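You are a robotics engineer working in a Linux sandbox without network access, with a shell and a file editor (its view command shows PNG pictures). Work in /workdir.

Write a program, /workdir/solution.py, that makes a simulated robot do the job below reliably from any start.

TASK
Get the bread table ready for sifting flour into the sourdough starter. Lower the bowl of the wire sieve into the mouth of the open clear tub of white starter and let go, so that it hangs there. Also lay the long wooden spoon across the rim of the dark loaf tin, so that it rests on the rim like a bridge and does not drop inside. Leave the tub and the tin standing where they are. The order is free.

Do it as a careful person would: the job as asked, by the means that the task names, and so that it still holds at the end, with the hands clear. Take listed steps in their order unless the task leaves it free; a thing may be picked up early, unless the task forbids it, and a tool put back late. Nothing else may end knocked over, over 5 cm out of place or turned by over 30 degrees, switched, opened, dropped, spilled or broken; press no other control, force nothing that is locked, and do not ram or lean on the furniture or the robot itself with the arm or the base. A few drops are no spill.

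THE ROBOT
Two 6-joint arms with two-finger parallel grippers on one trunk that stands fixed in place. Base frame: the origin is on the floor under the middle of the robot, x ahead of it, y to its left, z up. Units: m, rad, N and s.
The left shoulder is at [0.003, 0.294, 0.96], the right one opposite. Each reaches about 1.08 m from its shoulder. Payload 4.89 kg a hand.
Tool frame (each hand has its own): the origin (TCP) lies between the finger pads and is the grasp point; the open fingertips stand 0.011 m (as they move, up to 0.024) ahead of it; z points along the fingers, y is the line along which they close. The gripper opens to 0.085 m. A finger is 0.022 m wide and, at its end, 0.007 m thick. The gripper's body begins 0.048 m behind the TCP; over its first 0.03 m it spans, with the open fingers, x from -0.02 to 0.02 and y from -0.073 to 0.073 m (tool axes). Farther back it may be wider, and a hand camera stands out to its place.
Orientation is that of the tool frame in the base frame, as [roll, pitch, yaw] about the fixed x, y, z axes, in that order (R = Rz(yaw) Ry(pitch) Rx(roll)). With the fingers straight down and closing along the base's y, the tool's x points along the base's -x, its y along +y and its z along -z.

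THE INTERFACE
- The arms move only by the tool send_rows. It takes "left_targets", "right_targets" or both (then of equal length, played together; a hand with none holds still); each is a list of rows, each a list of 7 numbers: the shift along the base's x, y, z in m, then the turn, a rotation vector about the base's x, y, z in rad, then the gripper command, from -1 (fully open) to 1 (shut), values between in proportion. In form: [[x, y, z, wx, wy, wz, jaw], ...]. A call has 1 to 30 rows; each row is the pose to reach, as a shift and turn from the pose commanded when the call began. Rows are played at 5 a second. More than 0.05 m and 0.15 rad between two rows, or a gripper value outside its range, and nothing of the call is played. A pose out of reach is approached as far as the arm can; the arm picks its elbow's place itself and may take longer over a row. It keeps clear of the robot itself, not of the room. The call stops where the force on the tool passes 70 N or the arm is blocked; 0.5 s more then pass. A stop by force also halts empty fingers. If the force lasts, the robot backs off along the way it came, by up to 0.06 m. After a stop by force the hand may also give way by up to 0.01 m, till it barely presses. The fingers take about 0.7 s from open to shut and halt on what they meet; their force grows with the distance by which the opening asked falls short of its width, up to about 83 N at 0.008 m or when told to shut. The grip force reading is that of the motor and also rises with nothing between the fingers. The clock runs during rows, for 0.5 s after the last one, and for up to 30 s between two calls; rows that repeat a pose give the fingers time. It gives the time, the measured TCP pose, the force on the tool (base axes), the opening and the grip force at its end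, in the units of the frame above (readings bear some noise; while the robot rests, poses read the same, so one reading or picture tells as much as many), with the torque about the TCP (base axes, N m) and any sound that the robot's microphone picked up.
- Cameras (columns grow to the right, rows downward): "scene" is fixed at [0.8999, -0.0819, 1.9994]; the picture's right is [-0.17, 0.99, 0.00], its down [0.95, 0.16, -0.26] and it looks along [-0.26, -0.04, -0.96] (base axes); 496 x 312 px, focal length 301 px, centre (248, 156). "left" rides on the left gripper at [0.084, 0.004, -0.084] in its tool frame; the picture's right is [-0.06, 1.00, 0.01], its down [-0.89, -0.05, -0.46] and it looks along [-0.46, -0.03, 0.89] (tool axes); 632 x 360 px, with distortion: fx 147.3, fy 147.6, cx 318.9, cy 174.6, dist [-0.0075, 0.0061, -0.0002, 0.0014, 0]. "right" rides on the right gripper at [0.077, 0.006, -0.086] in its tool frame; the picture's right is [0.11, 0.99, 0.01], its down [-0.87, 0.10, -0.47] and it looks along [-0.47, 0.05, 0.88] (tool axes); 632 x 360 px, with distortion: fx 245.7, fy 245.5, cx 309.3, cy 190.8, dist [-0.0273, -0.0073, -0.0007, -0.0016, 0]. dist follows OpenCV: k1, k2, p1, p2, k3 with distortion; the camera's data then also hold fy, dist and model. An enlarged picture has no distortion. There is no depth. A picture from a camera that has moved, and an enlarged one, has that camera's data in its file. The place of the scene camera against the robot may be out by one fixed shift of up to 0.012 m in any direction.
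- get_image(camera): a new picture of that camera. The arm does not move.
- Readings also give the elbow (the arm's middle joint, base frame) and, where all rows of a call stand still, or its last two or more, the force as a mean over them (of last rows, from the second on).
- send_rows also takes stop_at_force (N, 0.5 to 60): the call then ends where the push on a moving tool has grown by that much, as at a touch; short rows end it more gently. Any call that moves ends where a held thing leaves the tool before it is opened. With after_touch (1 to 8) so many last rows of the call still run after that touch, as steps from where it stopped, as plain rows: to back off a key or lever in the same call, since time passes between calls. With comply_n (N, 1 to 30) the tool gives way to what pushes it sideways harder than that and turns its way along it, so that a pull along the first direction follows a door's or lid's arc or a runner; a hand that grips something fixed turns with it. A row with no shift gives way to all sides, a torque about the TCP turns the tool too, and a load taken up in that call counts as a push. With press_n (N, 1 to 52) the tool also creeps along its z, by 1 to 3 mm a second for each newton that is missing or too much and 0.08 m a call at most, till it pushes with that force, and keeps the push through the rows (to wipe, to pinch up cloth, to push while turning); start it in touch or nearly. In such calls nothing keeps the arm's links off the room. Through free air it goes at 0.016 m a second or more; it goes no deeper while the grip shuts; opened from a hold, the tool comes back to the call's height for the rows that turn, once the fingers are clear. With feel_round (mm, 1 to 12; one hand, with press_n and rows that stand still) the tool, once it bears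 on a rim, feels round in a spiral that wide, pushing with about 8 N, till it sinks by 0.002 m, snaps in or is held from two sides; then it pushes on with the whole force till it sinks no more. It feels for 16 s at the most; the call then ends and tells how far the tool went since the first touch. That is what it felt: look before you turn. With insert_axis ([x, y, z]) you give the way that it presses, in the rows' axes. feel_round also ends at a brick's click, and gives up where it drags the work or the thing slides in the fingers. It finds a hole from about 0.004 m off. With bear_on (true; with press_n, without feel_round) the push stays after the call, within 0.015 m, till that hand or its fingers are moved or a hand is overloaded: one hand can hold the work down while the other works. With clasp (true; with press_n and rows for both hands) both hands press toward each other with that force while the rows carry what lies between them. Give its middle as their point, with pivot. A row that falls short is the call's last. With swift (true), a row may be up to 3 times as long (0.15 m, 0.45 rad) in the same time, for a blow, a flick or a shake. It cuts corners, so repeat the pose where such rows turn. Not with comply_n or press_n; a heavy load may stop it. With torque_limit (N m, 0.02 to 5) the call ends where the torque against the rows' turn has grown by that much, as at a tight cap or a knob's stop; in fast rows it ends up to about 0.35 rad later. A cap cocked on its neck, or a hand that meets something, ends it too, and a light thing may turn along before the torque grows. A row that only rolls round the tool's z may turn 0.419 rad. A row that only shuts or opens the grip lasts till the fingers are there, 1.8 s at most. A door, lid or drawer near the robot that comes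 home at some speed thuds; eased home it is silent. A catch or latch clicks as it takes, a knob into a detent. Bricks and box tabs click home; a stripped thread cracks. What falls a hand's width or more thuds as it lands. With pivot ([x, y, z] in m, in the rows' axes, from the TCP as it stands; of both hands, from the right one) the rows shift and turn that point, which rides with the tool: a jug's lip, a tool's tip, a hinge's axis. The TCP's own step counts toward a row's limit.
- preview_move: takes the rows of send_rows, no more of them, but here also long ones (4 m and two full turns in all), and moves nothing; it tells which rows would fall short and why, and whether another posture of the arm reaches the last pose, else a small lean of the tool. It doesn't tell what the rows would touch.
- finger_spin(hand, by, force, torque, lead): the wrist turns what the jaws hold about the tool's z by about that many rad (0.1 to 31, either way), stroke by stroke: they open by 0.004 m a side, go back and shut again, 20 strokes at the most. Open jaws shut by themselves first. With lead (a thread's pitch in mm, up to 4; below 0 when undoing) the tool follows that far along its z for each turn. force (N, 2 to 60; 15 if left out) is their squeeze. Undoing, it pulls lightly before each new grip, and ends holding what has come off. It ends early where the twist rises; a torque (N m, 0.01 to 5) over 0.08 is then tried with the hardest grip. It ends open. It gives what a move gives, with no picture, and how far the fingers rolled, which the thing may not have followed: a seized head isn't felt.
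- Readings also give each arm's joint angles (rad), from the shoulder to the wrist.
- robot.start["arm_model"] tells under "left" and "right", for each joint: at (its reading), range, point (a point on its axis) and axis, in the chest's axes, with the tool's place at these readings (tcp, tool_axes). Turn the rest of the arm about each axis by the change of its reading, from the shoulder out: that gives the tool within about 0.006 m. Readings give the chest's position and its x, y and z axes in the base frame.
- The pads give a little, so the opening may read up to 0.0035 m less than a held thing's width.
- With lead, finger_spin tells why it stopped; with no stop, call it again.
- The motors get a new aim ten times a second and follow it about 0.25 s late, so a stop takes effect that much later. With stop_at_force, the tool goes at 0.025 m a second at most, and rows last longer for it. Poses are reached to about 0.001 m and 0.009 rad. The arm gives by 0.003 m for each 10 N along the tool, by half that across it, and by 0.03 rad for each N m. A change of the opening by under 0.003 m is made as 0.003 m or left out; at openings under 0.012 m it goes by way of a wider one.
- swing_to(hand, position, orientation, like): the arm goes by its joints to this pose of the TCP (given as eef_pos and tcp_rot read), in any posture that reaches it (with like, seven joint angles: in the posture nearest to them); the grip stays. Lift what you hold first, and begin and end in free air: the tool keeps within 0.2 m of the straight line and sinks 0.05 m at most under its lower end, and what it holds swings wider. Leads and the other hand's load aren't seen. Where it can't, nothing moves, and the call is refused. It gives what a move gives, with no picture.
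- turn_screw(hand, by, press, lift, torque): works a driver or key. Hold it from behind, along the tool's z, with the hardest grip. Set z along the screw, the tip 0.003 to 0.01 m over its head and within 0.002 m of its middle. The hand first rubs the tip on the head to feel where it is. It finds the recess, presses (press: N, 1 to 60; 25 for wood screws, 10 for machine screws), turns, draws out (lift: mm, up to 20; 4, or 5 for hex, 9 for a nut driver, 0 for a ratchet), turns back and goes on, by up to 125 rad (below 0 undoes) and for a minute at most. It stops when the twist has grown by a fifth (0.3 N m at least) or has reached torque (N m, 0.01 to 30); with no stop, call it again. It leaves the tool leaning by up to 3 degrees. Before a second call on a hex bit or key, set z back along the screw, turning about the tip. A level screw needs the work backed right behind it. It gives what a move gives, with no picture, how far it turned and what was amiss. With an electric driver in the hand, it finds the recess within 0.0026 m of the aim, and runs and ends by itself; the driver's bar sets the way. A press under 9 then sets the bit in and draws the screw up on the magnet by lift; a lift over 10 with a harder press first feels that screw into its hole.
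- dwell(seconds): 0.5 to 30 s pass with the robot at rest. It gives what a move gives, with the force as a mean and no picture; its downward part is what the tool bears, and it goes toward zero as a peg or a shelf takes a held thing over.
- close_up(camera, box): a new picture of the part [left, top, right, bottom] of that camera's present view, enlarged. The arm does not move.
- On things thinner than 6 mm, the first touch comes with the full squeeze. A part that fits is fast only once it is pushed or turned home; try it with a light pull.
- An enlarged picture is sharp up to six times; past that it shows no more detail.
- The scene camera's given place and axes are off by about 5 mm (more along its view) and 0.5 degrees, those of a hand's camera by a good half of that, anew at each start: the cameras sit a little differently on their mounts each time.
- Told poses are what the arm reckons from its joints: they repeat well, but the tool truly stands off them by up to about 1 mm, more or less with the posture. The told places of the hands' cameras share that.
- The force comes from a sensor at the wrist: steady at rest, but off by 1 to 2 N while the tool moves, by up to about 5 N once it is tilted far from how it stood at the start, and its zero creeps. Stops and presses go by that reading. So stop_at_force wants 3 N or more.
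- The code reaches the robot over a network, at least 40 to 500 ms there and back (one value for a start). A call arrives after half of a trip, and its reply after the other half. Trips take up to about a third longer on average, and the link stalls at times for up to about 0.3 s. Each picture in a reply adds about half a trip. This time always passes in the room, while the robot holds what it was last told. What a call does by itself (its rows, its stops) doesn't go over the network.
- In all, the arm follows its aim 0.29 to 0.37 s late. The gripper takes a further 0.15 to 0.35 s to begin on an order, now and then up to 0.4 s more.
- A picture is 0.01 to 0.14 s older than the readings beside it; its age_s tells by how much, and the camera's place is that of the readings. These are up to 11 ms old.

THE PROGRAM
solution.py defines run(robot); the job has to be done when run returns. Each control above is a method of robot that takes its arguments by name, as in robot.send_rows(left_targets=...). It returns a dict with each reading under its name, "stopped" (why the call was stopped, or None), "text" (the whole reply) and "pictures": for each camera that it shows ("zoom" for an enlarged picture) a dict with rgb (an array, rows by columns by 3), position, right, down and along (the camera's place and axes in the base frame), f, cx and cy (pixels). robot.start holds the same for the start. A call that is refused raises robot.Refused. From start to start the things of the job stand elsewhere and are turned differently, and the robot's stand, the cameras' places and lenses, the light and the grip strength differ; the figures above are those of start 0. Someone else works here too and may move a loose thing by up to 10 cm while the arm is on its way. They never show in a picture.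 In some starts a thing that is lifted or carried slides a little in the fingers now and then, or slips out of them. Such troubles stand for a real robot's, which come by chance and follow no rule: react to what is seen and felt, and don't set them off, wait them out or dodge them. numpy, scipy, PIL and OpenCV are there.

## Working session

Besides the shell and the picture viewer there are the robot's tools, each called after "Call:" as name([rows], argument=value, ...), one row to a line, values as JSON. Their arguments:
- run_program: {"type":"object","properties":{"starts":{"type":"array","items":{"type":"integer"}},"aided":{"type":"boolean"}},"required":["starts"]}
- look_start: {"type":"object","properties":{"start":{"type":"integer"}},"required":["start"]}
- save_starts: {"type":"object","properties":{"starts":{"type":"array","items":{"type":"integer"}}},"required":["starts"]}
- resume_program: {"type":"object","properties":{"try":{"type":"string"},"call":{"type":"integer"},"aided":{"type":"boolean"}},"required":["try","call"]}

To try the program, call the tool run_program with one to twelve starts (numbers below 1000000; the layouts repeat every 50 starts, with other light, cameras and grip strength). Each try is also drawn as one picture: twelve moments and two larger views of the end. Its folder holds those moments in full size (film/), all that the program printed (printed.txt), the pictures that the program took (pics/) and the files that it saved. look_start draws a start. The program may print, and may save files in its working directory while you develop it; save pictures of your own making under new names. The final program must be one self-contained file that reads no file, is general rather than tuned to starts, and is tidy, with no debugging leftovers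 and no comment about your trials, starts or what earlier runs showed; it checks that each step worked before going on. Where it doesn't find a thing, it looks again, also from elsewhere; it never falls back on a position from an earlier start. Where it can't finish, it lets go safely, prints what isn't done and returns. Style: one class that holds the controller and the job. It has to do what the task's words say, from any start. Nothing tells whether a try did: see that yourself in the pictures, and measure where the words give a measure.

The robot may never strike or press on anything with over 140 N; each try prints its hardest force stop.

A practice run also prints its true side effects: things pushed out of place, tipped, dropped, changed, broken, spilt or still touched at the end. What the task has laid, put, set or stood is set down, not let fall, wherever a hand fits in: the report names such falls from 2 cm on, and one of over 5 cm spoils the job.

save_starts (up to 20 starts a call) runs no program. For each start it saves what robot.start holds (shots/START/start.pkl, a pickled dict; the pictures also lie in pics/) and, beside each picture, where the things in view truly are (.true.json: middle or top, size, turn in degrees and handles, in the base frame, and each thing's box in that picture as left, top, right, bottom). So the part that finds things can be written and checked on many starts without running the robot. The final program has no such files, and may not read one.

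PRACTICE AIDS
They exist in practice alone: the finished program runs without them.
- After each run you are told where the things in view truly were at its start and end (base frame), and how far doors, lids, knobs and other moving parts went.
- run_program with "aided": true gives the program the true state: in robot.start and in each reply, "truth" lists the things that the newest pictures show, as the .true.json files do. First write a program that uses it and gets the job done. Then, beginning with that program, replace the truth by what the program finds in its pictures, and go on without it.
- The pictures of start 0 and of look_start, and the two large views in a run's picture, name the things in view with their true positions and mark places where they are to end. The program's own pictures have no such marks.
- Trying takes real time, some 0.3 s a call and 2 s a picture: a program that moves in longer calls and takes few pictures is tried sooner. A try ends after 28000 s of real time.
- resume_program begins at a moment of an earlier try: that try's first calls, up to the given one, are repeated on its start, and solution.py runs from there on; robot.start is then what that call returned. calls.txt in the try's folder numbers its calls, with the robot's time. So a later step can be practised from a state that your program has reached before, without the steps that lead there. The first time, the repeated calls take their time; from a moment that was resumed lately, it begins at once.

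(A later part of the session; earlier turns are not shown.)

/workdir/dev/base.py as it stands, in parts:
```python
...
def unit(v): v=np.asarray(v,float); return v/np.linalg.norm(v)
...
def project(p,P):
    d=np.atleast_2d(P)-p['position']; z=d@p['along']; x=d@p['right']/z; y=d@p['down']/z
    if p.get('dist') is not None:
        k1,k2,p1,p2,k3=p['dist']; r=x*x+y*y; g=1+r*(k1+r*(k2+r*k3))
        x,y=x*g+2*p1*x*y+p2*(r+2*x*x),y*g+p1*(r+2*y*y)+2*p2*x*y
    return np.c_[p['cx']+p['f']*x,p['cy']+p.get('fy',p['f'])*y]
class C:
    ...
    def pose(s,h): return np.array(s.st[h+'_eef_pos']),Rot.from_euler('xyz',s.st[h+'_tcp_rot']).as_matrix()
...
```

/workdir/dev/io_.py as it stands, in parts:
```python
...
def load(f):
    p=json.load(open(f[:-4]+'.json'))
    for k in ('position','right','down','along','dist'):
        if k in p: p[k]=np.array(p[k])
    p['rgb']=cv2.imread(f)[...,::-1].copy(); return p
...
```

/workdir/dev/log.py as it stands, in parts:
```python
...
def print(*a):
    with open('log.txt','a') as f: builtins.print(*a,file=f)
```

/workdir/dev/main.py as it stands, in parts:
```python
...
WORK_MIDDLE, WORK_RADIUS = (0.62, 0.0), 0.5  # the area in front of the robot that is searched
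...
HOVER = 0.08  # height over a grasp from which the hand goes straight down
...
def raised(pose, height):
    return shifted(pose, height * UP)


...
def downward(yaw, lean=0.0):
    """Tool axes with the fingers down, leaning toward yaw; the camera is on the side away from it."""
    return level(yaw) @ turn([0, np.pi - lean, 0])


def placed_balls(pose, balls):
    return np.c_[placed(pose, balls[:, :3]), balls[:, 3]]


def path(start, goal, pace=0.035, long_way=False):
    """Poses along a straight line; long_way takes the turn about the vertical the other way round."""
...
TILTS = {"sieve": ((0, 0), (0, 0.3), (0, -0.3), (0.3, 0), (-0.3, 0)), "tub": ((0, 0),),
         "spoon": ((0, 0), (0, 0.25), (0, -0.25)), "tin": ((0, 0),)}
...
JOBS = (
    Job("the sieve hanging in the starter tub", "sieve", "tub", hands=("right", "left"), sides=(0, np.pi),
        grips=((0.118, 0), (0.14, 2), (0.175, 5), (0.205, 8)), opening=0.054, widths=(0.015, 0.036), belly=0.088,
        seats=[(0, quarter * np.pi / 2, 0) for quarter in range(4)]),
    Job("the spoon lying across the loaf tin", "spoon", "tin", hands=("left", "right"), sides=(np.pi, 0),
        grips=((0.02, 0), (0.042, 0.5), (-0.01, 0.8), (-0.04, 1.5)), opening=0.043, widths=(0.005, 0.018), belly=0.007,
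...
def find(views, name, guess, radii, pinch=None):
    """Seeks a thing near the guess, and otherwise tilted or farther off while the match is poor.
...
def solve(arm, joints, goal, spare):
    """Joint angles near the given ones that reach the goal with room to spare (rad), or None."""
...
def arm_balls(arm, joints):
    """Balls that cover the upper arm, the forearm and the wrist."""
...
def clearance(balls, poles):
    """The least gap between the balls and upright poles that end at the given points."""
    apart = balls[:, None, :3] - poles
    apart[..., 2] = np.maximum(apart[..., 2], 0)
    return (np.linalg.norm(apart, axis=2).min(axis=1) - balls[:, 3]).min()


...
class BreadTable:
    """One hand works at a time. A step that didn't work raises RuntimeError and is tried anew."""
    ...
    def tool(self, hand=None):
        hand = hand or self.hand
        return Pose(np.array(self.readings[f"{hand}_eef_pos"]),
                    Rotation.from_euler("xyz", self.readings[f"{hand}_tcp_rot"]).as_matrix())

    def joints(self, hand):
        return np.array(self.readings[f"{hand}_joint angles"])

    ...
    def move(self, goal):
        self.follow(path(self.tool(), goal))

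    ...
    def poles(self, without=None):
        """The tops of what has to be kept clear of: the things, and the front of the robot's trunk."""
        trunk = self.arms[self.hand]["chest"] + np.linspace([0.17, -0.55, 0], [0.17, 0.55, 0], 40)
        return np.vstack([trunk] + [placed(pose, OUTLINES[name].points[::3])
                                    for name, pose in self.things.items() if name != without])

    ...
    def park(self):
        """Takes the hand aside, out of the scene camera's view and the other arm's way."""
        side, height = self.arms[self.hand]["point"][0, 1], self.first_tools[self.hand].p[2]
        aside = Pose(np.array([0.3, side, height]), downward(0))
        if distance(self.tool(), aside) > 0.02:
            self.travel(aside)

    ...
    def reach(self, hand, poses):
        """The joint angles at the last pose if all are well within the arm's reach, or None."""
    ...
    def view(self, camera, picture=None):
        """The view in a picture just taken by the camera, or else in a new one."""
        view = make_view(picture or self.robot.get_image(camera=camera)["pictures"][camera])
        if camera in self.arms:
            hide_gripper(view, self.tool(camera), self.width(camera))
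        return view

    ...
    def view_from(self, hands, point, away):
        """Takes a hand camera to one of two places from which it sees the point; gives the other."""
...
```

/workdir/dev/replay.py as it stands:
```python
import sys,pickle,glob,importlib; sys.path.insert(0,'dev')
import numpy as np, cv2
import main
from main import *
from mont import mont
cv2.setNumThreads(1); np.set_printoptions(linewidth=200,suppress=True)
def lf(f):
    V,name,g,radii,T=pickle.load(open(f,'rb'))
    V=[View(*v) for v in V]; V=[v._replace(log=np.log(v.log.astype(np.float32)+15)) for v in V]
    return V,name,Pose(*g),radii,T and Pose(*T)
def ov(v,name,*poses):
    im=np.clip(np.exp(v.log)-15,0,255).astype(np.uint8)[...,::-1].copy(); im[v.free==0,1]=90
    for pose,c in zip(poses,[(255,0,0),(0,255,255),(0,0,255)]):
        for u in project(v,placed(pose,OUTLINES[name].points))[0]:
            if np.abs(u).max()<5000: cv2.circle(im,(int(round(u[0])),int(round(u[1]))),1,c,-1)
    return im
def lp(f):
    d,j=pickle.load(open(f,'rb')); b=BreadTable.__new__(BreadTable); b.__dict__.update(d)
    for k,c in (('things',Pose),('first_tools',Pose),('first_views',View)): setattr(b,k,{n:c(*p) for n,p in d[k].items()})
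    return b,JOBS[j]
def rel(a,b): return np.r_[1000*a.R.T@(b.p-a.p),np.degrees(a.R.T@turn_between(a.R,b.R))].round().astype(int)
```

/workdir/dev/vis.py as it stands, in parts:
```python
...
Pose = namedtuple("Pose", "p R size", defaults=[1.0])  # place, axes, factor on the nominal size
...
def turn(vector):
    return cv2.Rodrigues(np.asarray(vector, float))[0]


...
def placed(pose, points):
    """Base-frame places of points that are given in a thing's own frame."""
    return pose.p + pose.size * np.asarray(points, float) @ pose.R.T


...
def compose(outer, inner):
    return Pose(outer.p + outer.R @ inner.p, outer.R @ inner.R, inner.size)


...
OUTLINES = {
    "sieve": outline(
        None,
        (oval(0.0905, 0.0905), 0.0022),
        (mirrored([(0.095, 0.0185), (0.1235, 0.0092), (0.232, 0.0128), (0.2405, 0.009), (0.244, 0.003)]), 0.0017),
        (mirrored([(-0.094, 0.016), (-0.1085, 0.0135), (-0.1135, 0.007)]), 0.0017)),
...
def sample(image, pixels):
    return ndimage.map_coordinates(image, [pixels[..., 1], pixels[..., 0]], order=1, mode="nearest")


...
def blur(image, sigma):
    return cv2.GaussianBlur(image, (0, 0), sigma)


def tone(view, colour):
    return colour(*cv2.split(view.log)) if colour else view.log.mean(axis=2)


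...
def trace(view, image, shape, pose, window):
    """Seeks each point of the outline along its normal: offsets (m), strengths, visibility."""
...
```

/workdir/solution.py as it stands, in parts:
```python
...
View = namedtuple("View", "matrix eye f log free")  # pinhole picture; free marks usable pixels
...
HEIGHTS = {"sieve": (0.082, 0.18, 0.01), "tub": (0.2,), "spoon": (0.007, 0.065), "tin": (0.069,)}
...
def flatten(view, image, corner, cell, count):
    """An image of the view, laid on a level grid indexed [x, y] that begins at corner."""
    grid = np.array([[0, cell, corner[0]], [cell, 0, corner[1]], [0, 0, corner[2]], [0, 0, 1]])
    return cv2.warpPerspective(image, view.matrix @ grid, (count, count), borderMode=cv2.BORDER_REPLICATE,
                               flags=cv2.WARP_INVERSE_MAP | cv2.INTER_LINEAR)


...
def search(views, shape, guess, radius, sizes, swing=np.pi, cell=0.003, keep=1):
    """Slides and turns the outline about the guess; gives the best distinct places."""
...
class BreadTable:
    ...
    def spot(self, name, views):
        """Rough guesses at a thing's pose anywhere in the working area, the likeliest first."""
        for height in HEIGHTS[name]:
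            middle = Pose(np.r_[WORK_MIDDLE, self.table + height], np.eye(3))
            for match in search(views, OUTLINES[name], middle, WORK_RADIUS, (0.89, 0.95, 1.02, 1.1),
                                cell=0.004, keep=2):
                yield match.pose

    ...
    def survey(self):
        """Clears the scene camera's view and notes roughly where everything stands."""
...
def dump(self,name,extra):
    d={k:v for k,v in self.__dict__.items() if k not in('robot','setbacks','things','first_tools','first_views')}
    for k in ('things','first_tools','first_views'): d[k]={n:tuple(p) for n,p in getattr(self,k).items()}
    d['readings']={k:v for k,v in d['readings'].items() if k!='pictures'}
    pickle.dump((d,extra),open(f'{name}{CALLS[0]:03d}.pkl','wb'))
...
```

```bash
cd /workdir && export OMP_NUM_THREADS=1 && cat dev/mont.py; cat > dev/w1.py <<'E'
from replay import *
ims=[]
for f in ['026_start49/find069','026_start49/find073','026_start149/find085','026_start47/find070','026_start47/find094','026_start47/find098']:
    V,n,g,(radii,pinch),T=lf(f'runs/{f}.pkl')
    m=find(V,n,g,radii,pinch)
    keep=main.TILTS[n]; main.TILTS[n]=((0,0),(0,0)); m0=find(V,n,g,radii,pinch); main.TILTS[n]=keep
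    print(f,'pinch',pinch and round(pinch,3),'best',round(m.share,2),rel(g,m.pose),'first only',round(m0.share,2),rel(g,m0.pose),'visible',int((sample(V[0].free,project(V[0],placed(g,OUTLINES[n].points))[0])>0).sum()))
    im=ov(V[0],n,m.pose,g); ims.append(cv2.resize(im,(int(im.shape[1]*400/im.shape[0]),400)))
W=max(sum(i.shape[1] for i in ims[k:k+3]) for k in (0,3))
cv2.imwrite('dev/o.jpg',np.vstack([np.pad(np.hstack(ims[k:k+3]),((0,0),(0,W-sum(i.shape[1] for i in ims[k:k+3])),(0,0))) for k in (0,3)]))
D=[]
for f in sorted(glob.glob('runs/02[2-4]*/plan*.pkl')):
    b,j=lp(f)
    if j is JOBS[0]: D.append(b.first_tools['left'].p[2]-b.table)
print('start height over table',np.round(np.percentile(D,[0,25,50,75,100]),3))
E
python dev/w1.py
```

```text
import cv2,numpy as np,sys
def mont(ims,cols,out,scale=1,labels=None):
    ims=[cv2.resize(i,None,fx=scale,fy=scale,interpolation=cv2.INTER_CUBIC if scale>1 else cv2.INTER_AREA) if scale!=1 else i.copy() for i in ims]
    H=max(i.shape[0] for i in ims);W=max(i.shape[1] for i in ims)
    rows=(len(ims)+cols-1)//cols
    M=np.zeros((rows*H,cols*W,3),np.uint8)
    for k,i in enumerate(ims):
        if i.ndim==2:i=cv2.cvtColor(i,cv2.COLOR_GRAY2BGR)
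        if labels: cv2.putText(i,str(labels[k]),(4,18),0,0.6,(0,255,255),2)
        M[k//cols*H:k//cols*H+i.shape[0],k%cols*W:k%cols*W+i.shape[1]]=i
    cv2.imwrite(out,M)
026_start49/find069 pinch 0.018 best 1.0 [ 0  0  0  0  0 -1] first only 1.0 [ 0  0  0  0  0 -1] visible 23
026_start49/find073 pinch 0.018 best 1.0 [ 1  1  4  0 14  0] first only 0.74 [0 0 0 0 0 0] visible 23
026_start149/find085 pinch 0.018 best 1.0 [ 1 -1  4  0 14  1] first only 0.65 [0 0 0 0 0 0] visible 26
026_start47/find070 pinch None best 0.8 [ 7  2 -4  0 -2 -1] first only 0.8 [ 7  2 -4  0 -2 -1] visible 67
026_start47/find094 pinch -0.013 best 0.93 [ 0 -2 -3  0 14  1] first only 0.35 [-18  -2   2   0   0   1] visible 24
026_start47/find098 pinch -0.022 best 0.79 [0 0 0 0 0 0] first only 0.79 [0 0 0 0 0 0] visible 29
start height over table [0.371 0.396 0.42  0.451 0.501]
```

View /workdir/dev/o.jpg

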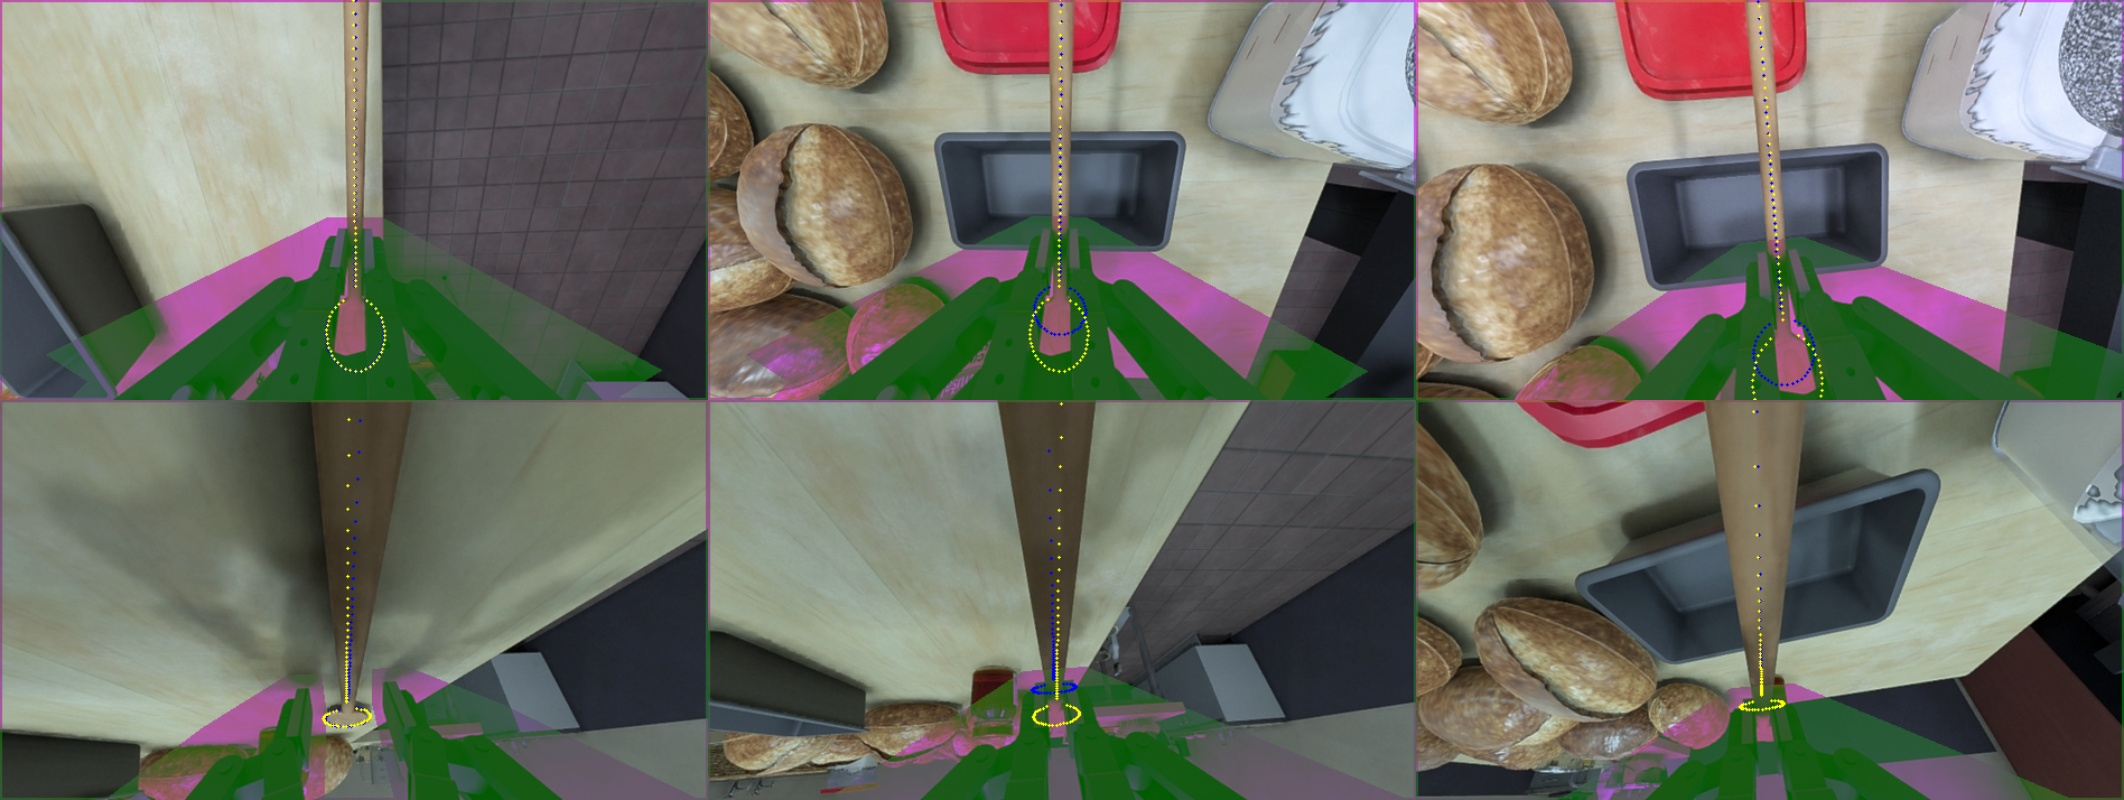

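```bash
cd /workdir && export OMP_NUM_THREADS=1 && cat > dev/w2.py <<'E'
from replay import *
def widths(f):
    V,n,g,(radii,pinch),T=lf(f); v=V[0]
    keep=main.TILTS[n]; main.TILTS[n]=((0,0),(0,0)); m=find(V,n,g,radii,pinch); main.TILTS[n]=keep
    out=[]
    xs=np.arange(-.14,.065,.02)
    for x in xs:
        c=placed(m.pose,[x,0,0]); side=unit(np.cross(m.pose.R[:,0],c-v.eye)); t=np.arange(-.012,.012,.0001)
        px=project(v,c+t[:,None]*side)[0]
        if (sample(v.free,px)<1).any(): out.append(np.nan); continue
        prof=np.stack([sample(np.exp(blur(v.log[...,k],.6)),px) for k in range(3)],1)
        d=np.linalg.norm(ndimage.gaussian_filter1d(prof,3,axis=0,order=1),axis=1)
        a=np.argmax(d*(t<-.003)); b=np.argmax(d*(t>.003)); out.append((t[b]-t[a])/2/m.pose.size*1000)
    return np.array(out)
for f in ['026_start49/find062','026_start49/find066','026_start49/find069','026_start49/find073','026_start149/find085','026_start47/find066','026_start47/find070','026_start47/find094']:
    print(f.ljust(22),widths(f'runs/{f}.pkl').round(1))
A=[]
for f in sorted(glob.glob('runs/02[2-4]*/find*.pkl')):
    d=pickle.load(open(f,'rb'))
    if d[1]=='spoon' and len(d[0])==1 and d[0][0][1][2]<1.5 and d[3][1] is None and d[4] is not None and np.linalg.norm(d[2][0]-d[4][0])<.015: A.append(widths(f))
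print(len(A),np.nanmedian(A,0).round(2))
V,n,g,(radii,pinch),T=lf('runs/026_start49/find073.pkl'); v=V[0]
im={c:blur(tone(v,c),max(.5,.0004*v.f/np.linalg.norm(v.eye-g.p))) for c in ['beech']}
gap,st,seen=trace(v,im,OUTLINES[n],g,.002); print(np.c_[OUTLINES[n].points[:,0],gap*1000,st][seen].round(2).T)
b,j=lp('runs/026_start47/plan059.pkl'); print(b.arms['right']['range'].round(2).T); print(b.arms['right']['point'].round(3)); print(b.arms['right']['at'],b.arms['right']['tcp'])
E
python dev/w2.py 2>&1 | grep -v Warn
```

```text
026_start49/find062    [6.1 6.5 6.5 6.4 6.6 6.8 4.7 4.8 4.8 4.5 4.5]
026_start49/find066    [nan nan 6.7 5.8 6.5 6.4 7.4 4.8 5.  4.9 5.8]
026_start49/find069    [nan nan 6.5 6.4 6.3 6.1 6.  5.9 nan nan nan]
026_start49/find073    [nan nan 6.3 6.5 6.3 5.6 5.4 5.7 nan nan nan]
026_start149/find085   [nan 6.5 6.3 6.4 6.3 5.9 4.6 5.5 nan nan nan]
026_start47/find066    [nan nan 7.1 6.7 5.7 6.3 5.6 5.6 4.1 3.5 4. ]
026_start47/find070    [nan 9.6 9.4 9.1 8.7 8.4 8.1 7.1 7.2 6.8 9.1]
026_start47/find094    [nan nan 9.3 9.  8.8 8.4 8.1 7.6 nan nan nan]
73 [5.79 6.29 6.42 6.37 6.25 6.01 5.85 5.69 5.51 5.41 4.75]
[[ -0.11  -0.11  -0.1   -0.1   -0.09  -0.09  -0.08  -0.08  -0.07  -0.07  -0.06  -0.06  -0.05  -0.05  -0.04  -0.04  -0.03  -0.03  -0.02  -0.02  -0.01  -0.01  -0.  ]
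 [-12.8    6.    -6.8    4.     3.2    3.2   -0.4   -0.4   -0.4   -0.4   -0.4   -0.4   -0.4   -0.4   -0.4   -0.4   -0.4   -0.4   -0.4   -0.4   -0.4   -0.4   -0.4 ]
 [  0.     0.16   0.02   0.1    0.04   0.3    0.74   0.79   0.78   0.78   0.8    0.81   0.87   0.86   0.88   0.89   0.88   0.89   0.89   0.89   0.89   0.89   0.88]]
[[-2.97 -1.66  0.    0.03 -1.15 -2.97 -3.05]
 [ 2.97  1.95  0.    2.86  4.76  2.97  3.05]]
[[ 0.06  -0.42   0.   ]
 [ 0.059 -0.282  0.   ]
 [ 0.059 -0.282  0.   ]
 [ 0.003 -0.414  0.421]
 [ 0.385 -0.41   0.511]
 [ 0.384 -0.283  0.511]
 [ 0.484 -0.283  0.411]]
[ 0.00785 -0.13404  0.       1.47393  1.34094  1.57184  0.00873] [ 0.484  -0.2829  0.2689]
```

```bash
cd /workdir && export OMP_NUM_THREADS=1 && cat > dev/w3.py <<'E'
from replay import *
import time
d,(goal,balls)=pickle.load(open('runs/026_start49/travel078.pkl','rb'))
b=BreadTable.__new__(BreadTable); b.__dict__.update(d)
for k,c in (('things',Pose),('first_tools',Pose),('first_views',View)): setattr(b,k,{n:c(*p) for n,p in d[k].items()})
goal=Pose(*goal); print('bottom over table',min(placed_balls(b.tool(),balls)@[0,0,1,-1])-b.table)
P=path(b.tool(),goal); j=b.joints('left')
for p in P[:4]:
    j=solve(b.arms['left'],j,p,0.1); print(None if j is None else (j.round(2),round(clearance(np.r_[placed_balls(p,balls),arm_balls(b.arms['left'],j)],b.poles()),3)))
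    if j is None: break
b,job=lp('runs/026_start47/plan059.pkl'); thing=b.things['spoon']
for hand in ('left','right'):
  for side in (np.pi,0):
    for lean in (0,-.2,.2,-.4,.4,-.6,.6,-.8):
      for along in (.02,-.04):
        grip=Pose(np.array([along*thing.size,0,.004]),downward(side,lean)); g=compose(thing,grip)
        j=b.reach(hand,[raised(g,HOVER),g])
        if j is None: continue
        ok=[]
        for roll,shift,s,skew in product((0,-.2,.2,-.35,.35),(0,.03,.06),(-1,1),(0,-.22,.22,-.44,.44)):
            seat=b.seat(job,-shift,s*np.pi/2+skew); seat=seat._replace(R=seat.R@turn([roll,0,0])); r=compose(seat,grip)
            j2=b.reach(hand,[raised(r,.077),r])
            if j2 is not None: ok.append((round(60*shift+4*abs(skew)+6*abs(roll),1),roll,shift,s,skew,round(j2[-1],1)))
        print(hand,round(side),lean,along,'j7',j[-1].round(1),len(ok),sorted(ok)[:3])
E
time python dev/w3.py 2>&1 | sed 's/np.float64//g' | grep -v " 0 \[\]"
```

```text
bottom over table 0.10534718705249724
(array([0.47, 0.98, 0.  , 0.53, 1.5 , 1.6 , 2.01]), (0.035))
(array([0.45, 0.86, 0.  , 0.73, 1.59, 1.6 , 1.92]), (0.045))
(array([0.44, 0.75, 0.  , 0.89, 1.65, 1.6 , 1.83]), (0.058))
(array([0.42, 0.66, 0.  , 1.03, 1.69, 1.6 , 1.74]), (0.076))
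left 0 0.2 -0.04 j7 0.1 3 [(5.7, 0.35, 0.06, -1, 0, (-1.3)), (6.6, 0.35, 0.06, -1, 0.22, (-1.1)), (7.5, 0.35, 0.06, -1, 0.44, (-0.8))]
left 0 0.4 -0.04 j7 0.1 7 [(4.8, 0.35, 0.03, -1, 0.22, (-1.1)), (5.7, 0.2, 0.06, -1, 0.22, (-1.1)), (5.7, 0.35, 0.03, -1, 0.44, (-0.9))]
left 0 0.6 0.02 j7 0.1 4 [(5.7, 0.35, 0.06, -1, 0, (-1.3)), (6.6, 0.2, 0.06, -1, 0.44, (-0.8)), (6.6, 0.35, 0.06, -1, 0.22, (-1.1))]
left 0 0.6 -0.04 j7 0.1 17 [(3.6, 0, 0.03, -1, 0.44, (-0.8)), (3.9, 0.2, 0.03, -1, 0.22, (-1.1)), (3.9, 0.35, 0, -1, 0.44, (-0.9))]
right 3 -0.4 -0.04 j7 -2.6 47 [(0.9, 0, 0, 1, -0.22, (1.9)), (1.2, -0.2, 0, 1, 0, (1.7)), (1.8, 0, 0, 1, -0.44, (2.2))]
right 3 -0.6 -0.04 j7 -2.6 52 [(0.9, 0, 0, 1, -0.22, (1.9)), (1.2, -0.2, 0, 1, 0, (1.7)), (1.8, 0, 0, 1, -0.44, (2.2))]
right 3 -0.8 0.02 j7 -2.7 55 [(0, 0, 0, 1, 0, (1.7)), (0.9, 0, 0, 1, -0.22, (2.0)), (1.2, -0.2, 0, 1, 0, (1.7))]
right 3 -0.8 -0.04 j7 -2.6 54 [(0, 0, 0, 1, 0, (1.6)), (0.9, 0, 0, 1, -0.22, (1.9)), (1.2, -0.2, 0, 1, 0, (1.6))]
right 0 0.4 -0.04 j7 0.6 48 [(0.9, 0, 0, 1, -0.22, (-1.2)), (1.2, -0.2, 0, 1, 0, (-1.4)), (1.8, 0, 0, 1, -0.44, (-1.0))]
right 0 0.6 -0.04 j7 0.6 52 [(0.9, 0, 0, 1, -0.22, (-1.2)), (1.2, -0.2, 0, 1, 0, (-1.5)), (1.8, 0, 0, 1, -0.44, (-0.9))]
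real	0m12.782s
user	0m12.670s
sys	0m0.053s
```

```bash
cd /workdir && cat > dev/collect2.py <<'E'

# ---- dev only: collects survey views
import pickle
def pack(v): return tuple(v._replace(log=np.round(np.exp(v.log)-15).astype(np.uint8)))
def run(robot):
    b=BreadTable(robot); D={'first_'+c:pack(v) for c,v in b.first_views.items()}
    b.table=b.first_tools['left'].p[2]-0.4
    for hand in b.arms:
        b.hand=hand; b.park()
    D['scene']=pack(b.view('scene'))
    truth={t['name']:t for t in b.robot.get_image(camera='scene')['truth']}
    for hand in b.arms: D['park_'+hand]=pack(b.view(hand))
    for hand in b.arms:
        other=b.view_from([hand],np.r_[WORK_MIDDLE,b.table]+[0,0.15 if hand=='left' else -0.15,0],0.55)
        D['high_'+hand]=pack(b.view(hand)); b.move(other); D['other_'+hand]=pack(b.view(hand))
    pickle.dump((D,truth,b.first_tools['left'].p[2]),open('survey.pkl','wb'))
E
cat dev/main.py dev/collect2.py > solution.py
```

```text
(no output)
```

Call:
run_program(starts=[97,197,247,297,347,397,99,199,249,70,53,54], aided=true)

```text
start 97: the program ran to its end; ended at 20 s after 15 calls; force stops 0; side effects: none; picture: runs/027_start97/film.png
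truly, at the start (base frame, m): sieve middle [0.792, 0.04, 0.863], turned 176.0 degrees; starter tub middle [0.704, -0.195, 0.911], turned -4.0 degrees; wooden spoon middle [0.813, 0.215, 0.826], turned 1.0 degrees; loaf tin middle [0.951, -0.123, 0.851], turned 176.0 degrees; can opener crank middle [0.528, -0.447, 0.947], turned to 0.0 degrees (shut 0.0, open 360.0)
truly, at the end (base frame, m): sieve middle [0.792, 0.04, 0.863], turned 176.0 degrees; starter tub middle [0.704, -0.195, 0.911], turned -4.0 degrees; wooden spoon middle [0.813, 0.215, 0.826], turned 1.0 degrees; loaf tin middle [0.951, -0.123, 0.851], turned 176.0 degrees
truly, parts that move: can opener crank turns from 0 (shut) to 360 (open) degrees: 0 at the start, 0 to 0 on the way, 0 at the end

start 197: the program ran to its end; ended at 22 s after 15 calls; force stops 0; side effects: none; picture: runs/027_start197/film.png
truly, at the start (base frame, m): sieve middle [0.792, 0.04, 0.863], turned 176.0 degrees; starter tub middle [0.704, -0.195, 0.911], turned -4.0 degrees; wooden spoon middle [0.813, 0.215, 0.826], turned 1.0 degrees; loaf tin middle [0.951, -0.123, 0.851], turned 176.0 degrees; can opener crank middle [0.528, -0.447, 0.947], turned to 0.0 degrees (shut 0.0, open 360.0)
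truly, at the end (base frame, m): sieve middle [0.792, 0.04, 0.863], turned 176.0 degrees; starter tub middle [0.704, -0.195, 0.911], turned -4.0 degrees; wooden spoon middle [0.813, 0.215, 0.826], turned 1.0 degrees; loaf tin middle [0.951, -0.123, 0.851], turned 176.0 degrees; can opener crank middle [0.528, -0.447, 0.947], turned to 0.0 degrees (shut 0.0, open 360.0)
truly, parts that move: can opener crank turns from 0 (shut) to 360 (open) degrees: 0 at the start, 0 to 0 on the way, 0 at the end; can opener post slides from 0 (shut) to 189 (open) mm: -0 at the start, -0 to -0 on the way, -0 at the end

start 247: the program ran to its end; ended at 20 s after 15 calls; force stops 0; side effects: none; picture: runs/027_start247/film.png
truly, at the start (base frame, m): sieve middle [0.792, 0.04, 0.863], turned 176.0 degrees; starter tub middle [0.704, -0.195, 0.911], turned -4.0 degrees; wooden spoon middle [0.813, 0.215, 0.826], turned 1.0 degrees; loaf tin middle [0.951, -0.123, 0.851], turned 176.0 degrees; can opener crank middle [0.528, -0.447, 0.947], turned to 0.0 degrees (shut 0.0, open 360.0)
truly, at the end (base frame, m): sieve middle [0.792, 0.04, 0.863], turned 176.0 degrees; starter tub middle [0.704, -0.195, 0.911], turned -4.0 degrees; wooden spoon middle [0.813, 0.215, 0.826], turned 1.0 degrees; loaf tin middle [0.951, -0.123, 0.851], turned 176.0 degrees
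truly, parts that move: can opener crank turns from 0 (shut) to 360 (open) degrees: 0 at the start, 0 to 0 on the way, 0 at the end

start 297: the program ran to its end; ended at 20 s after 15 calls; force stops 0; side effects: none; picture: runs/027_start297/film.png
truly, at the start (base frame, m): sieve middle [0.792, 0.04, 0.863], turned 176.0 degrees; starter tub middle [0.704, -0.195, 0.911], turned -4.0 degrees; wooden spoon middle [0.813, 0.215, 0.826], turned 1.0 degrees; loaf tin middle [0.951, -0.123, 0.851], turned 176.0 degrees; can opener crank middle [0.528, -0.447, 0.947], turned to 0.0 degrees (shut 0.0, open 360.0)
truly, at the end (base frame, m): sieve middle [0.792, 0.04, 0.863], turned 176.0 degrees; starter tub middle [0.704, -0.195, 0.911], turned -4.0 degrees; wooden spoon middle [0.813, 0.215, 0.826], turned 1.0 degrees; loaf tin middle [0.951, -0.123, 0.851], turned 176.0 degrees
truly, parts that move: can opener crank turns from 0 (shut) to 360 (open) degrees: 0 at the start, 0 to 0 on the way, 0 at the end

start 347: the program ran to its end; ended at 20 s after 15 calls; force stops 0; side effects: none; picture: runs/027_start347/film.png
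truly, at the start (base frame, m): sieve middle [0.792, 0.04, 0.863], turned 176.0 degrees; starter tub middle [0.704, -0.195, 0.911], turned -4.0 degrees; wooden spoon middle [0.813, 0.215, 0.826], turned 1.0 degrees; loaf tin middle [0.951, -0.123, 0.851], turned 176.0 degrees
truly, at the end (base frame, m): sieve middle [0.792, 0.04, 0.863], turned 176.0 degrees; starter tub middle [0.704, -0.195, 0.911], turned -4.0 degrees; wooden spoon middle [0.813, 0.215, 0.826], turned 1.0 degrees; loaf tin middle [0.951, -0.123, 0.851], turned 176.0 degrees
truly, parts that move: can opener crank turns from 0 (shut) to 360 (open) degrees: 0 at the start, 0 to 0 on the way, 0 at the end

start 397: the program ran to its end; ended at 21 s after 15 calls; force stops 0; side effects: none; picture: runs/027_start397/film.png
truly, at the start (base frame, m): sieve middle [0.792, 0.04, 0.863], turned 176.0 degrees; starter tub middle [0.704, -0.195, 0.911], turned -4.0 degrees; wooden spoon middle [0.813, 0.215, 0.826], turned 1.0 degrees; loaf tin middle [0.951, -0.123, 0.851], turned 176.0 degrees
truly, at the end (base frame, m): sieve middle [0.792, 0.04, 0.863], turned 176.0 degrees; starter tub middle [0.704, -0.195, 0.911], turned -4.0 degrees; wooden spoon middle [0.813, 0.215, 0.826], turned 1.0 degrees; loaf tin middle [0.951, -0.123, 0.851], turned 176.0 degrees; can opener crank middle [0.528, -0.447, 0.947], turned to 0.0 degrees (shut 0.0, open 360.0)
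truly, parts that move: can opener crank turns from 0 (shut) to 360 (open) degrees: 0 at the start, 0 to 0 on the way, 0 at the end

start 99: the program ran to its end; ended at 21 s after 15 calls; force stops 0; side effects: none; picture: runs/027_start99/film.png
truly, at the start (base frame, m): sieve middle [0.605, 0.035, 0.882], turned -178.0 degrees; starter tub middle [0.531, -0.236, 0.931], turned -106.0 degrees; wooden spoon middle [0.665, 0.236, 0.845], turned -1.0 degrees; loaf tin middle [0.783, -0.113, 0.871], turned -178.0 degrees; can opener crank middle [0.424, -0.52, 0.968], turned to 0.0 degrees (shut 0.0, open 360.0)
truly, at the end (base frame, m): sieve middle [0.605, 0.035, 0.882], turned -178.0 degrees; starter tub middle [0.531, -0.236, 0.931], turned -106.0 degrees; wooden spoon middle [0.665, 0.236, 0.845], turned -1.0 degrees; loaf tin middle [0.783, -0.113, 0.871], turned -178.0 degrees
truly, parts that move: can opener crank turns from 0 (shut) to 360 (open) degrees: 0 at the start, 0 to 0 on the way, 0 at the end

start 199: the program ran to its end; ended at 18 s after 15 calls; force stops 0; side effects: none; picture: runs/027_start199/film.png
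truly, at the start (base frame, m): sieve middle [0.605, 0.035, 0.882], turned -178.0 degrees; starter tub middle [0.531, -0.236, 0.931], turned -106.0 degrees; wooden spoon middle [0.665, 0.236, 0.845], turned -1.0 degrees; loaf tin middle [0.783, -0.113, 0.871], turned -178.0 degrees; can opener crank middle [0.424, -0.52, 0.968], turned to 0.0 degrees (shut 0.0, open 360.0); sugar pourer middle [0.652, -0.428, 0.906], turned 95.0 degrees
truly, at the end (base frame, m): sieve middle [0.605, 0.035, 0.882], turned -178.0 degrees; starter tub middle [0.531, -0.236, 0.931], turned -106.0 degrees; wooden spoon middle [0.665, 0.236, 0.845], turned -1.0 degrees; loaf tin middle [0.783, -0.113, 0.871], turned -178.0 degrees
truly, parts that move: can opener crank turns from 0 (shut) to 360 (open) degrees: 0 at the start, 0 to 0 on the way, 0 at the end

start 249: the program ran to its end; ended at 19 s after 15 calls; force stops 0; side effects: none; picture: runs/027_start249/film.png
truly, at the start (base frame, m): sieve middle [0.605, 0.035, 0.882], turned -178.0 degrees; starter tub middle [0.531, -0.236, 0.931], turned -106.0 degrees; wooden spoon middle [0.665, 0.236, 0.845], turned -1.0 degrees; loaf tin middle [0.783, -0.113, 0.871], turned -178.0 degrees; can opener crank middle [0.424, -0.52, 0.968], turned to 0.0 degrees (shut 0.0, open 360.0); sugar pourer middle [0.652, -0.428, 0.906], turned 95.0 degrees
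truly, at the end (base frame, m): sieve middle [0.605, 0.035, 0.882], turned -178.0 degrees; starter tub middle [0.531, -0.236, 0.931], turned -106.0 degrees; wooden spoon middle [0.665, 0.236, 0.845], turned -1.0 degrees; loaf tin middle [0.783, -0.113, 0.871], turned -178.0 degrees
truly, parts that move: can opener crank turns from 0 (shut) to 360 (open) degrees: 0 at the start, 0 to 0 on the way, 0 at the end; can opener post slides from 0 (shut) to 193 (open) mm: -0 at the start, -0 to -0 on the way, -0 at the end

start 70: the program ran to its end; ended at 19 s after 15 calls; force stops 0; side effects: none; picture: runs/027_start70/film.png
truly, at the start (base frame, m): sieve middle [0.548, 0.067, 0.873], turned -134.0 degrees; starter tub middle [0.647, -0.219, 0.921], turned -78.0 degrees; wooden spoon middle [0.439, 0.215, 0.835], turned 60.0 degrees; loaf tin middle [0.776, 0.085, 0.86], turned -134.0 degrees; lid middle [0.612, 0.305, 0.916], turned 144.0 degrees; honey jar middle [0.612, 0.305, 0.874], turned 144.0 degrees
truly, at the end (base frame, m): sieve middle [0.548, 0.067, 0.873], turned -134.0 degrees; starter tub middle [0.647, -0.219, 0.921], turned -78.0 degrees; wooden spoon middle [0.439, 0.215, 0.835], turned 60.0 degrees; loaf tin middle [0.776, 0.085, 0.86], turned -134.0 degrees; lid middle [0.612, 0.305, 0.916], turned 144.0 degrees
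truly, parts that move: can opener crank turns from 0 (shut) to 360 (open) degrees: 0 at the start, 0 to 0 on the way, 0 at the end

start 53: the program ran to its end; ended at 16 s after 15 calls; force stops 0; side effects: none; picture: runs/027_start53/film.png
truly, at the start (base frame, m): sieve middle [0.52, -0.086, 0.948], turned -141.0 degrees; starter tub middle [0.616, -0.361, 1.002], turned 130.0 degrees; wooden spoon middle [0.465, 0.038, 0.907], turned 38.0 degrees; loaf tin middle [0.775, -0.099, 0.934], turned -141.0 degrees
truly, at the end (base frame, m): sieve middle [0.52, -0.086, 0.948], turned -141.0 degrees; starter tub middle [0.616, -0.361, 1.002], turned 130.0 degrees; wooden spoon middle [0.465, 0.038, 0.907], turned 38.0 degrees; loaf tin middle [0.775, -0.099, 0.934], turned -141.0 degrees

start 54: the program ran to its end; ended at 24 s after 15 calls; force stops 0; side effects: none; picture: runs/027_start54/film.png
truly, at the start (base frame, m): sieve middle [0.591, -0.05, 0.868], turned -135.0 degrees; starter tub middle [0.693, -0.282, 0.917], turned 172.0 degrees; wooden spoon middle [0.447, 0.058, 0.831], turned -123.0 degrees; loaf tin middle [0.823, -0.038, 0.856], turned -135.0 degrees
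truly, at the end (base frame, m): sieve middle [0.591, -0.05, 0.868], turned -135.0 degrees; starter tub middle [0.693, -0.282, 0.917], turned 172.0 degrees; wooden spoon middle [0.447, 0.058, 0.831], turned -123.0 degrees; loaf tin middle [0.823, -0.038, 0.856], turned -135.0 degrees
```

```bash
cd /workdir && export OMP_NUM_THREADS=1 && cp dev/final_v1.py solution.py && cat > dev/w4.py <<'E'
from replay import *
ZS=np.arange(.65,1.05,.005)
def load(r):
    D,truth,z0=pickle.load(open(r+'/survey.pkl','rb'))
    return {k:View(*v)._replace(log=np.log(v[3].astype(np.float32)+15)) for k,v in D.items()},truth,z0
def curves(D):
    K=list(D); tones={k:blur(tone(v,"table"),.8) for k,v in D.items()}; out={p:[] for p in combinations(K,2)}
    for z in ZS:
        grid=([WORK_MIDDLE[0]-.55,WORK_MIDDLE[1]-.55,z],.005,220)
        M={k:(np.array(np.gradient(blur(flatten(v,tones[k],*grid),1.5))),flatten(v,v.free,*grid)) for k,v in D.items()}
        for p in out:
            (a,sa),(b,sb)=M[p[0]],M[p[1]]; a,b=a*(sa&sb),b*(sa&sb); out[p].append((a*b).sum()/(np.linalg.norm(a)*np.linalg.norm(b)+1e-9))
    return {p:np.array(c) for p,c in out.items()}
def margin(c,T):
    near=np.abs(ZS-T)<.02; far=np.abs(ZS-T)>.04
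    return f'{(c[near].max()-np.median(c))/(c[far].max()-np.median(c)):5.1f}{1000*(ZS[c.argmax()]-T):5.0f}'
SETS={'old':['scene','first_left','first_right','park_left','park_right'],'high':['scene','high_left','high_right'],
 'high+other':['scene','high_left','high_right','other_left','other_right'],'high+first':['scene','high_left','high_right','first_left','first_right'],
 'high+park':['scene','high_left','high_right','park_left','park_right'],
 'all7':['scene','high_left','high_right','first_left','first_right','park_left','park_right'],'one':['scene','high_right','other_right']}
if __name__=='__main__':
    print(' '*14,*[k.rjust(10) for k in SETS],'  scene-pairs only')
    for r in sorted(f[:-11] for f in glob.glob('runs/*/survey.pkl')):
        D,truth,z0=load(r); T=truth['loaf tin']['foot_top_z'][0]; D.pop('first_scene'); C=curves(D)
        print(r[5:].ljust(14),*[margin(sum(c for p,c in C.items() if set(p)<=set(S)),T) for S in SETS.values()],margin(sum(c for p,c in C.items() if 'scene' in p and any('high' in k for k in p)),T),round(z0-T,2))
        if r.endswith('start97'):
            grid=([WORK_MIDDLE[0]-.55,WORK_MIDDLE[1]-.55,T],.004,275)
            cv2.imwrite('dev/o.jpg',np.hstack([flatten(D[k],ov(D[k],'tin'),*grid) for k in SETS['high+other']]))
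E
python dev/w4.py
```

```text
                      old       high high+other high+first  high+park       all7        one   scene-pairs only
027_start197     1.7   -4   0.9   46   1.0   26   1.1   16   1.5   -4   1.6   -4   0.9   36   1.0   26 0.37
027_start199     2.7   -2   1.4    3   1.4    3   2.3   -2   2.6   -2   2.6   -2   1.5   13   1.2    8 0.38
027_start247     2.4    1   1.2   11   1.2   16   2.0    1   2.4    1   2.9    1   1.3   11   1.2   11 0.4
027_start249     2.9   -2   1.5    8   1.5    8   2.2    3   2.7    3   2.8    3   1.3    8   1.5   13 0.4
027_start297     0.9 -114   2.1    1   1.7    6   1.3   -4   1.5    1   1.2   -4   1.4   -9   1.7    1 0.46
027_start347     1.4    1   2.7    1   2.6    6   1.4   -4   2.1    1   1.7    1   1.2  -19   1.6  -14 0.48
027_start397     1.9   -4   0.7  -94   1.0   31   1.2   16   1.6    1   1.8    1   1.2    6   0.9   31 0.37
027_start53      2.1   16   1.7   11   1.7    6   1.6   16   2.2   11   1.9   11   2.4    1   1.2   26 0.46
027_start54      2.0    2   1.5   17   1.5   12   1.8    7   2.3    7   2.4    7   1.1   27   1.4   17 0.49
027_start70      1.6   11   1.2   26   1.3   21   1.3   21   1.6   11   1.5   11   1.1   21   0.8   36 0.38
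027_start97      0.9 -134   3.9   11   1.5   16   2.1    6   3.2    1   2.1    1   1.1  -14   1.1    1 0.48
027_start99      1.9   -7   1.3    3   1.5   -2   1.5   -7   2.8   -7   1.8   -7   1.6   -2   1.5    8 0.47
```

View /workdir/dev/o.jpg

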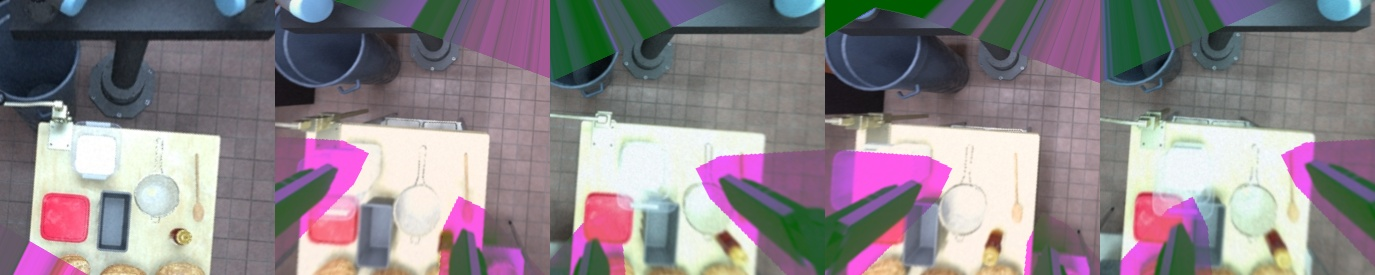

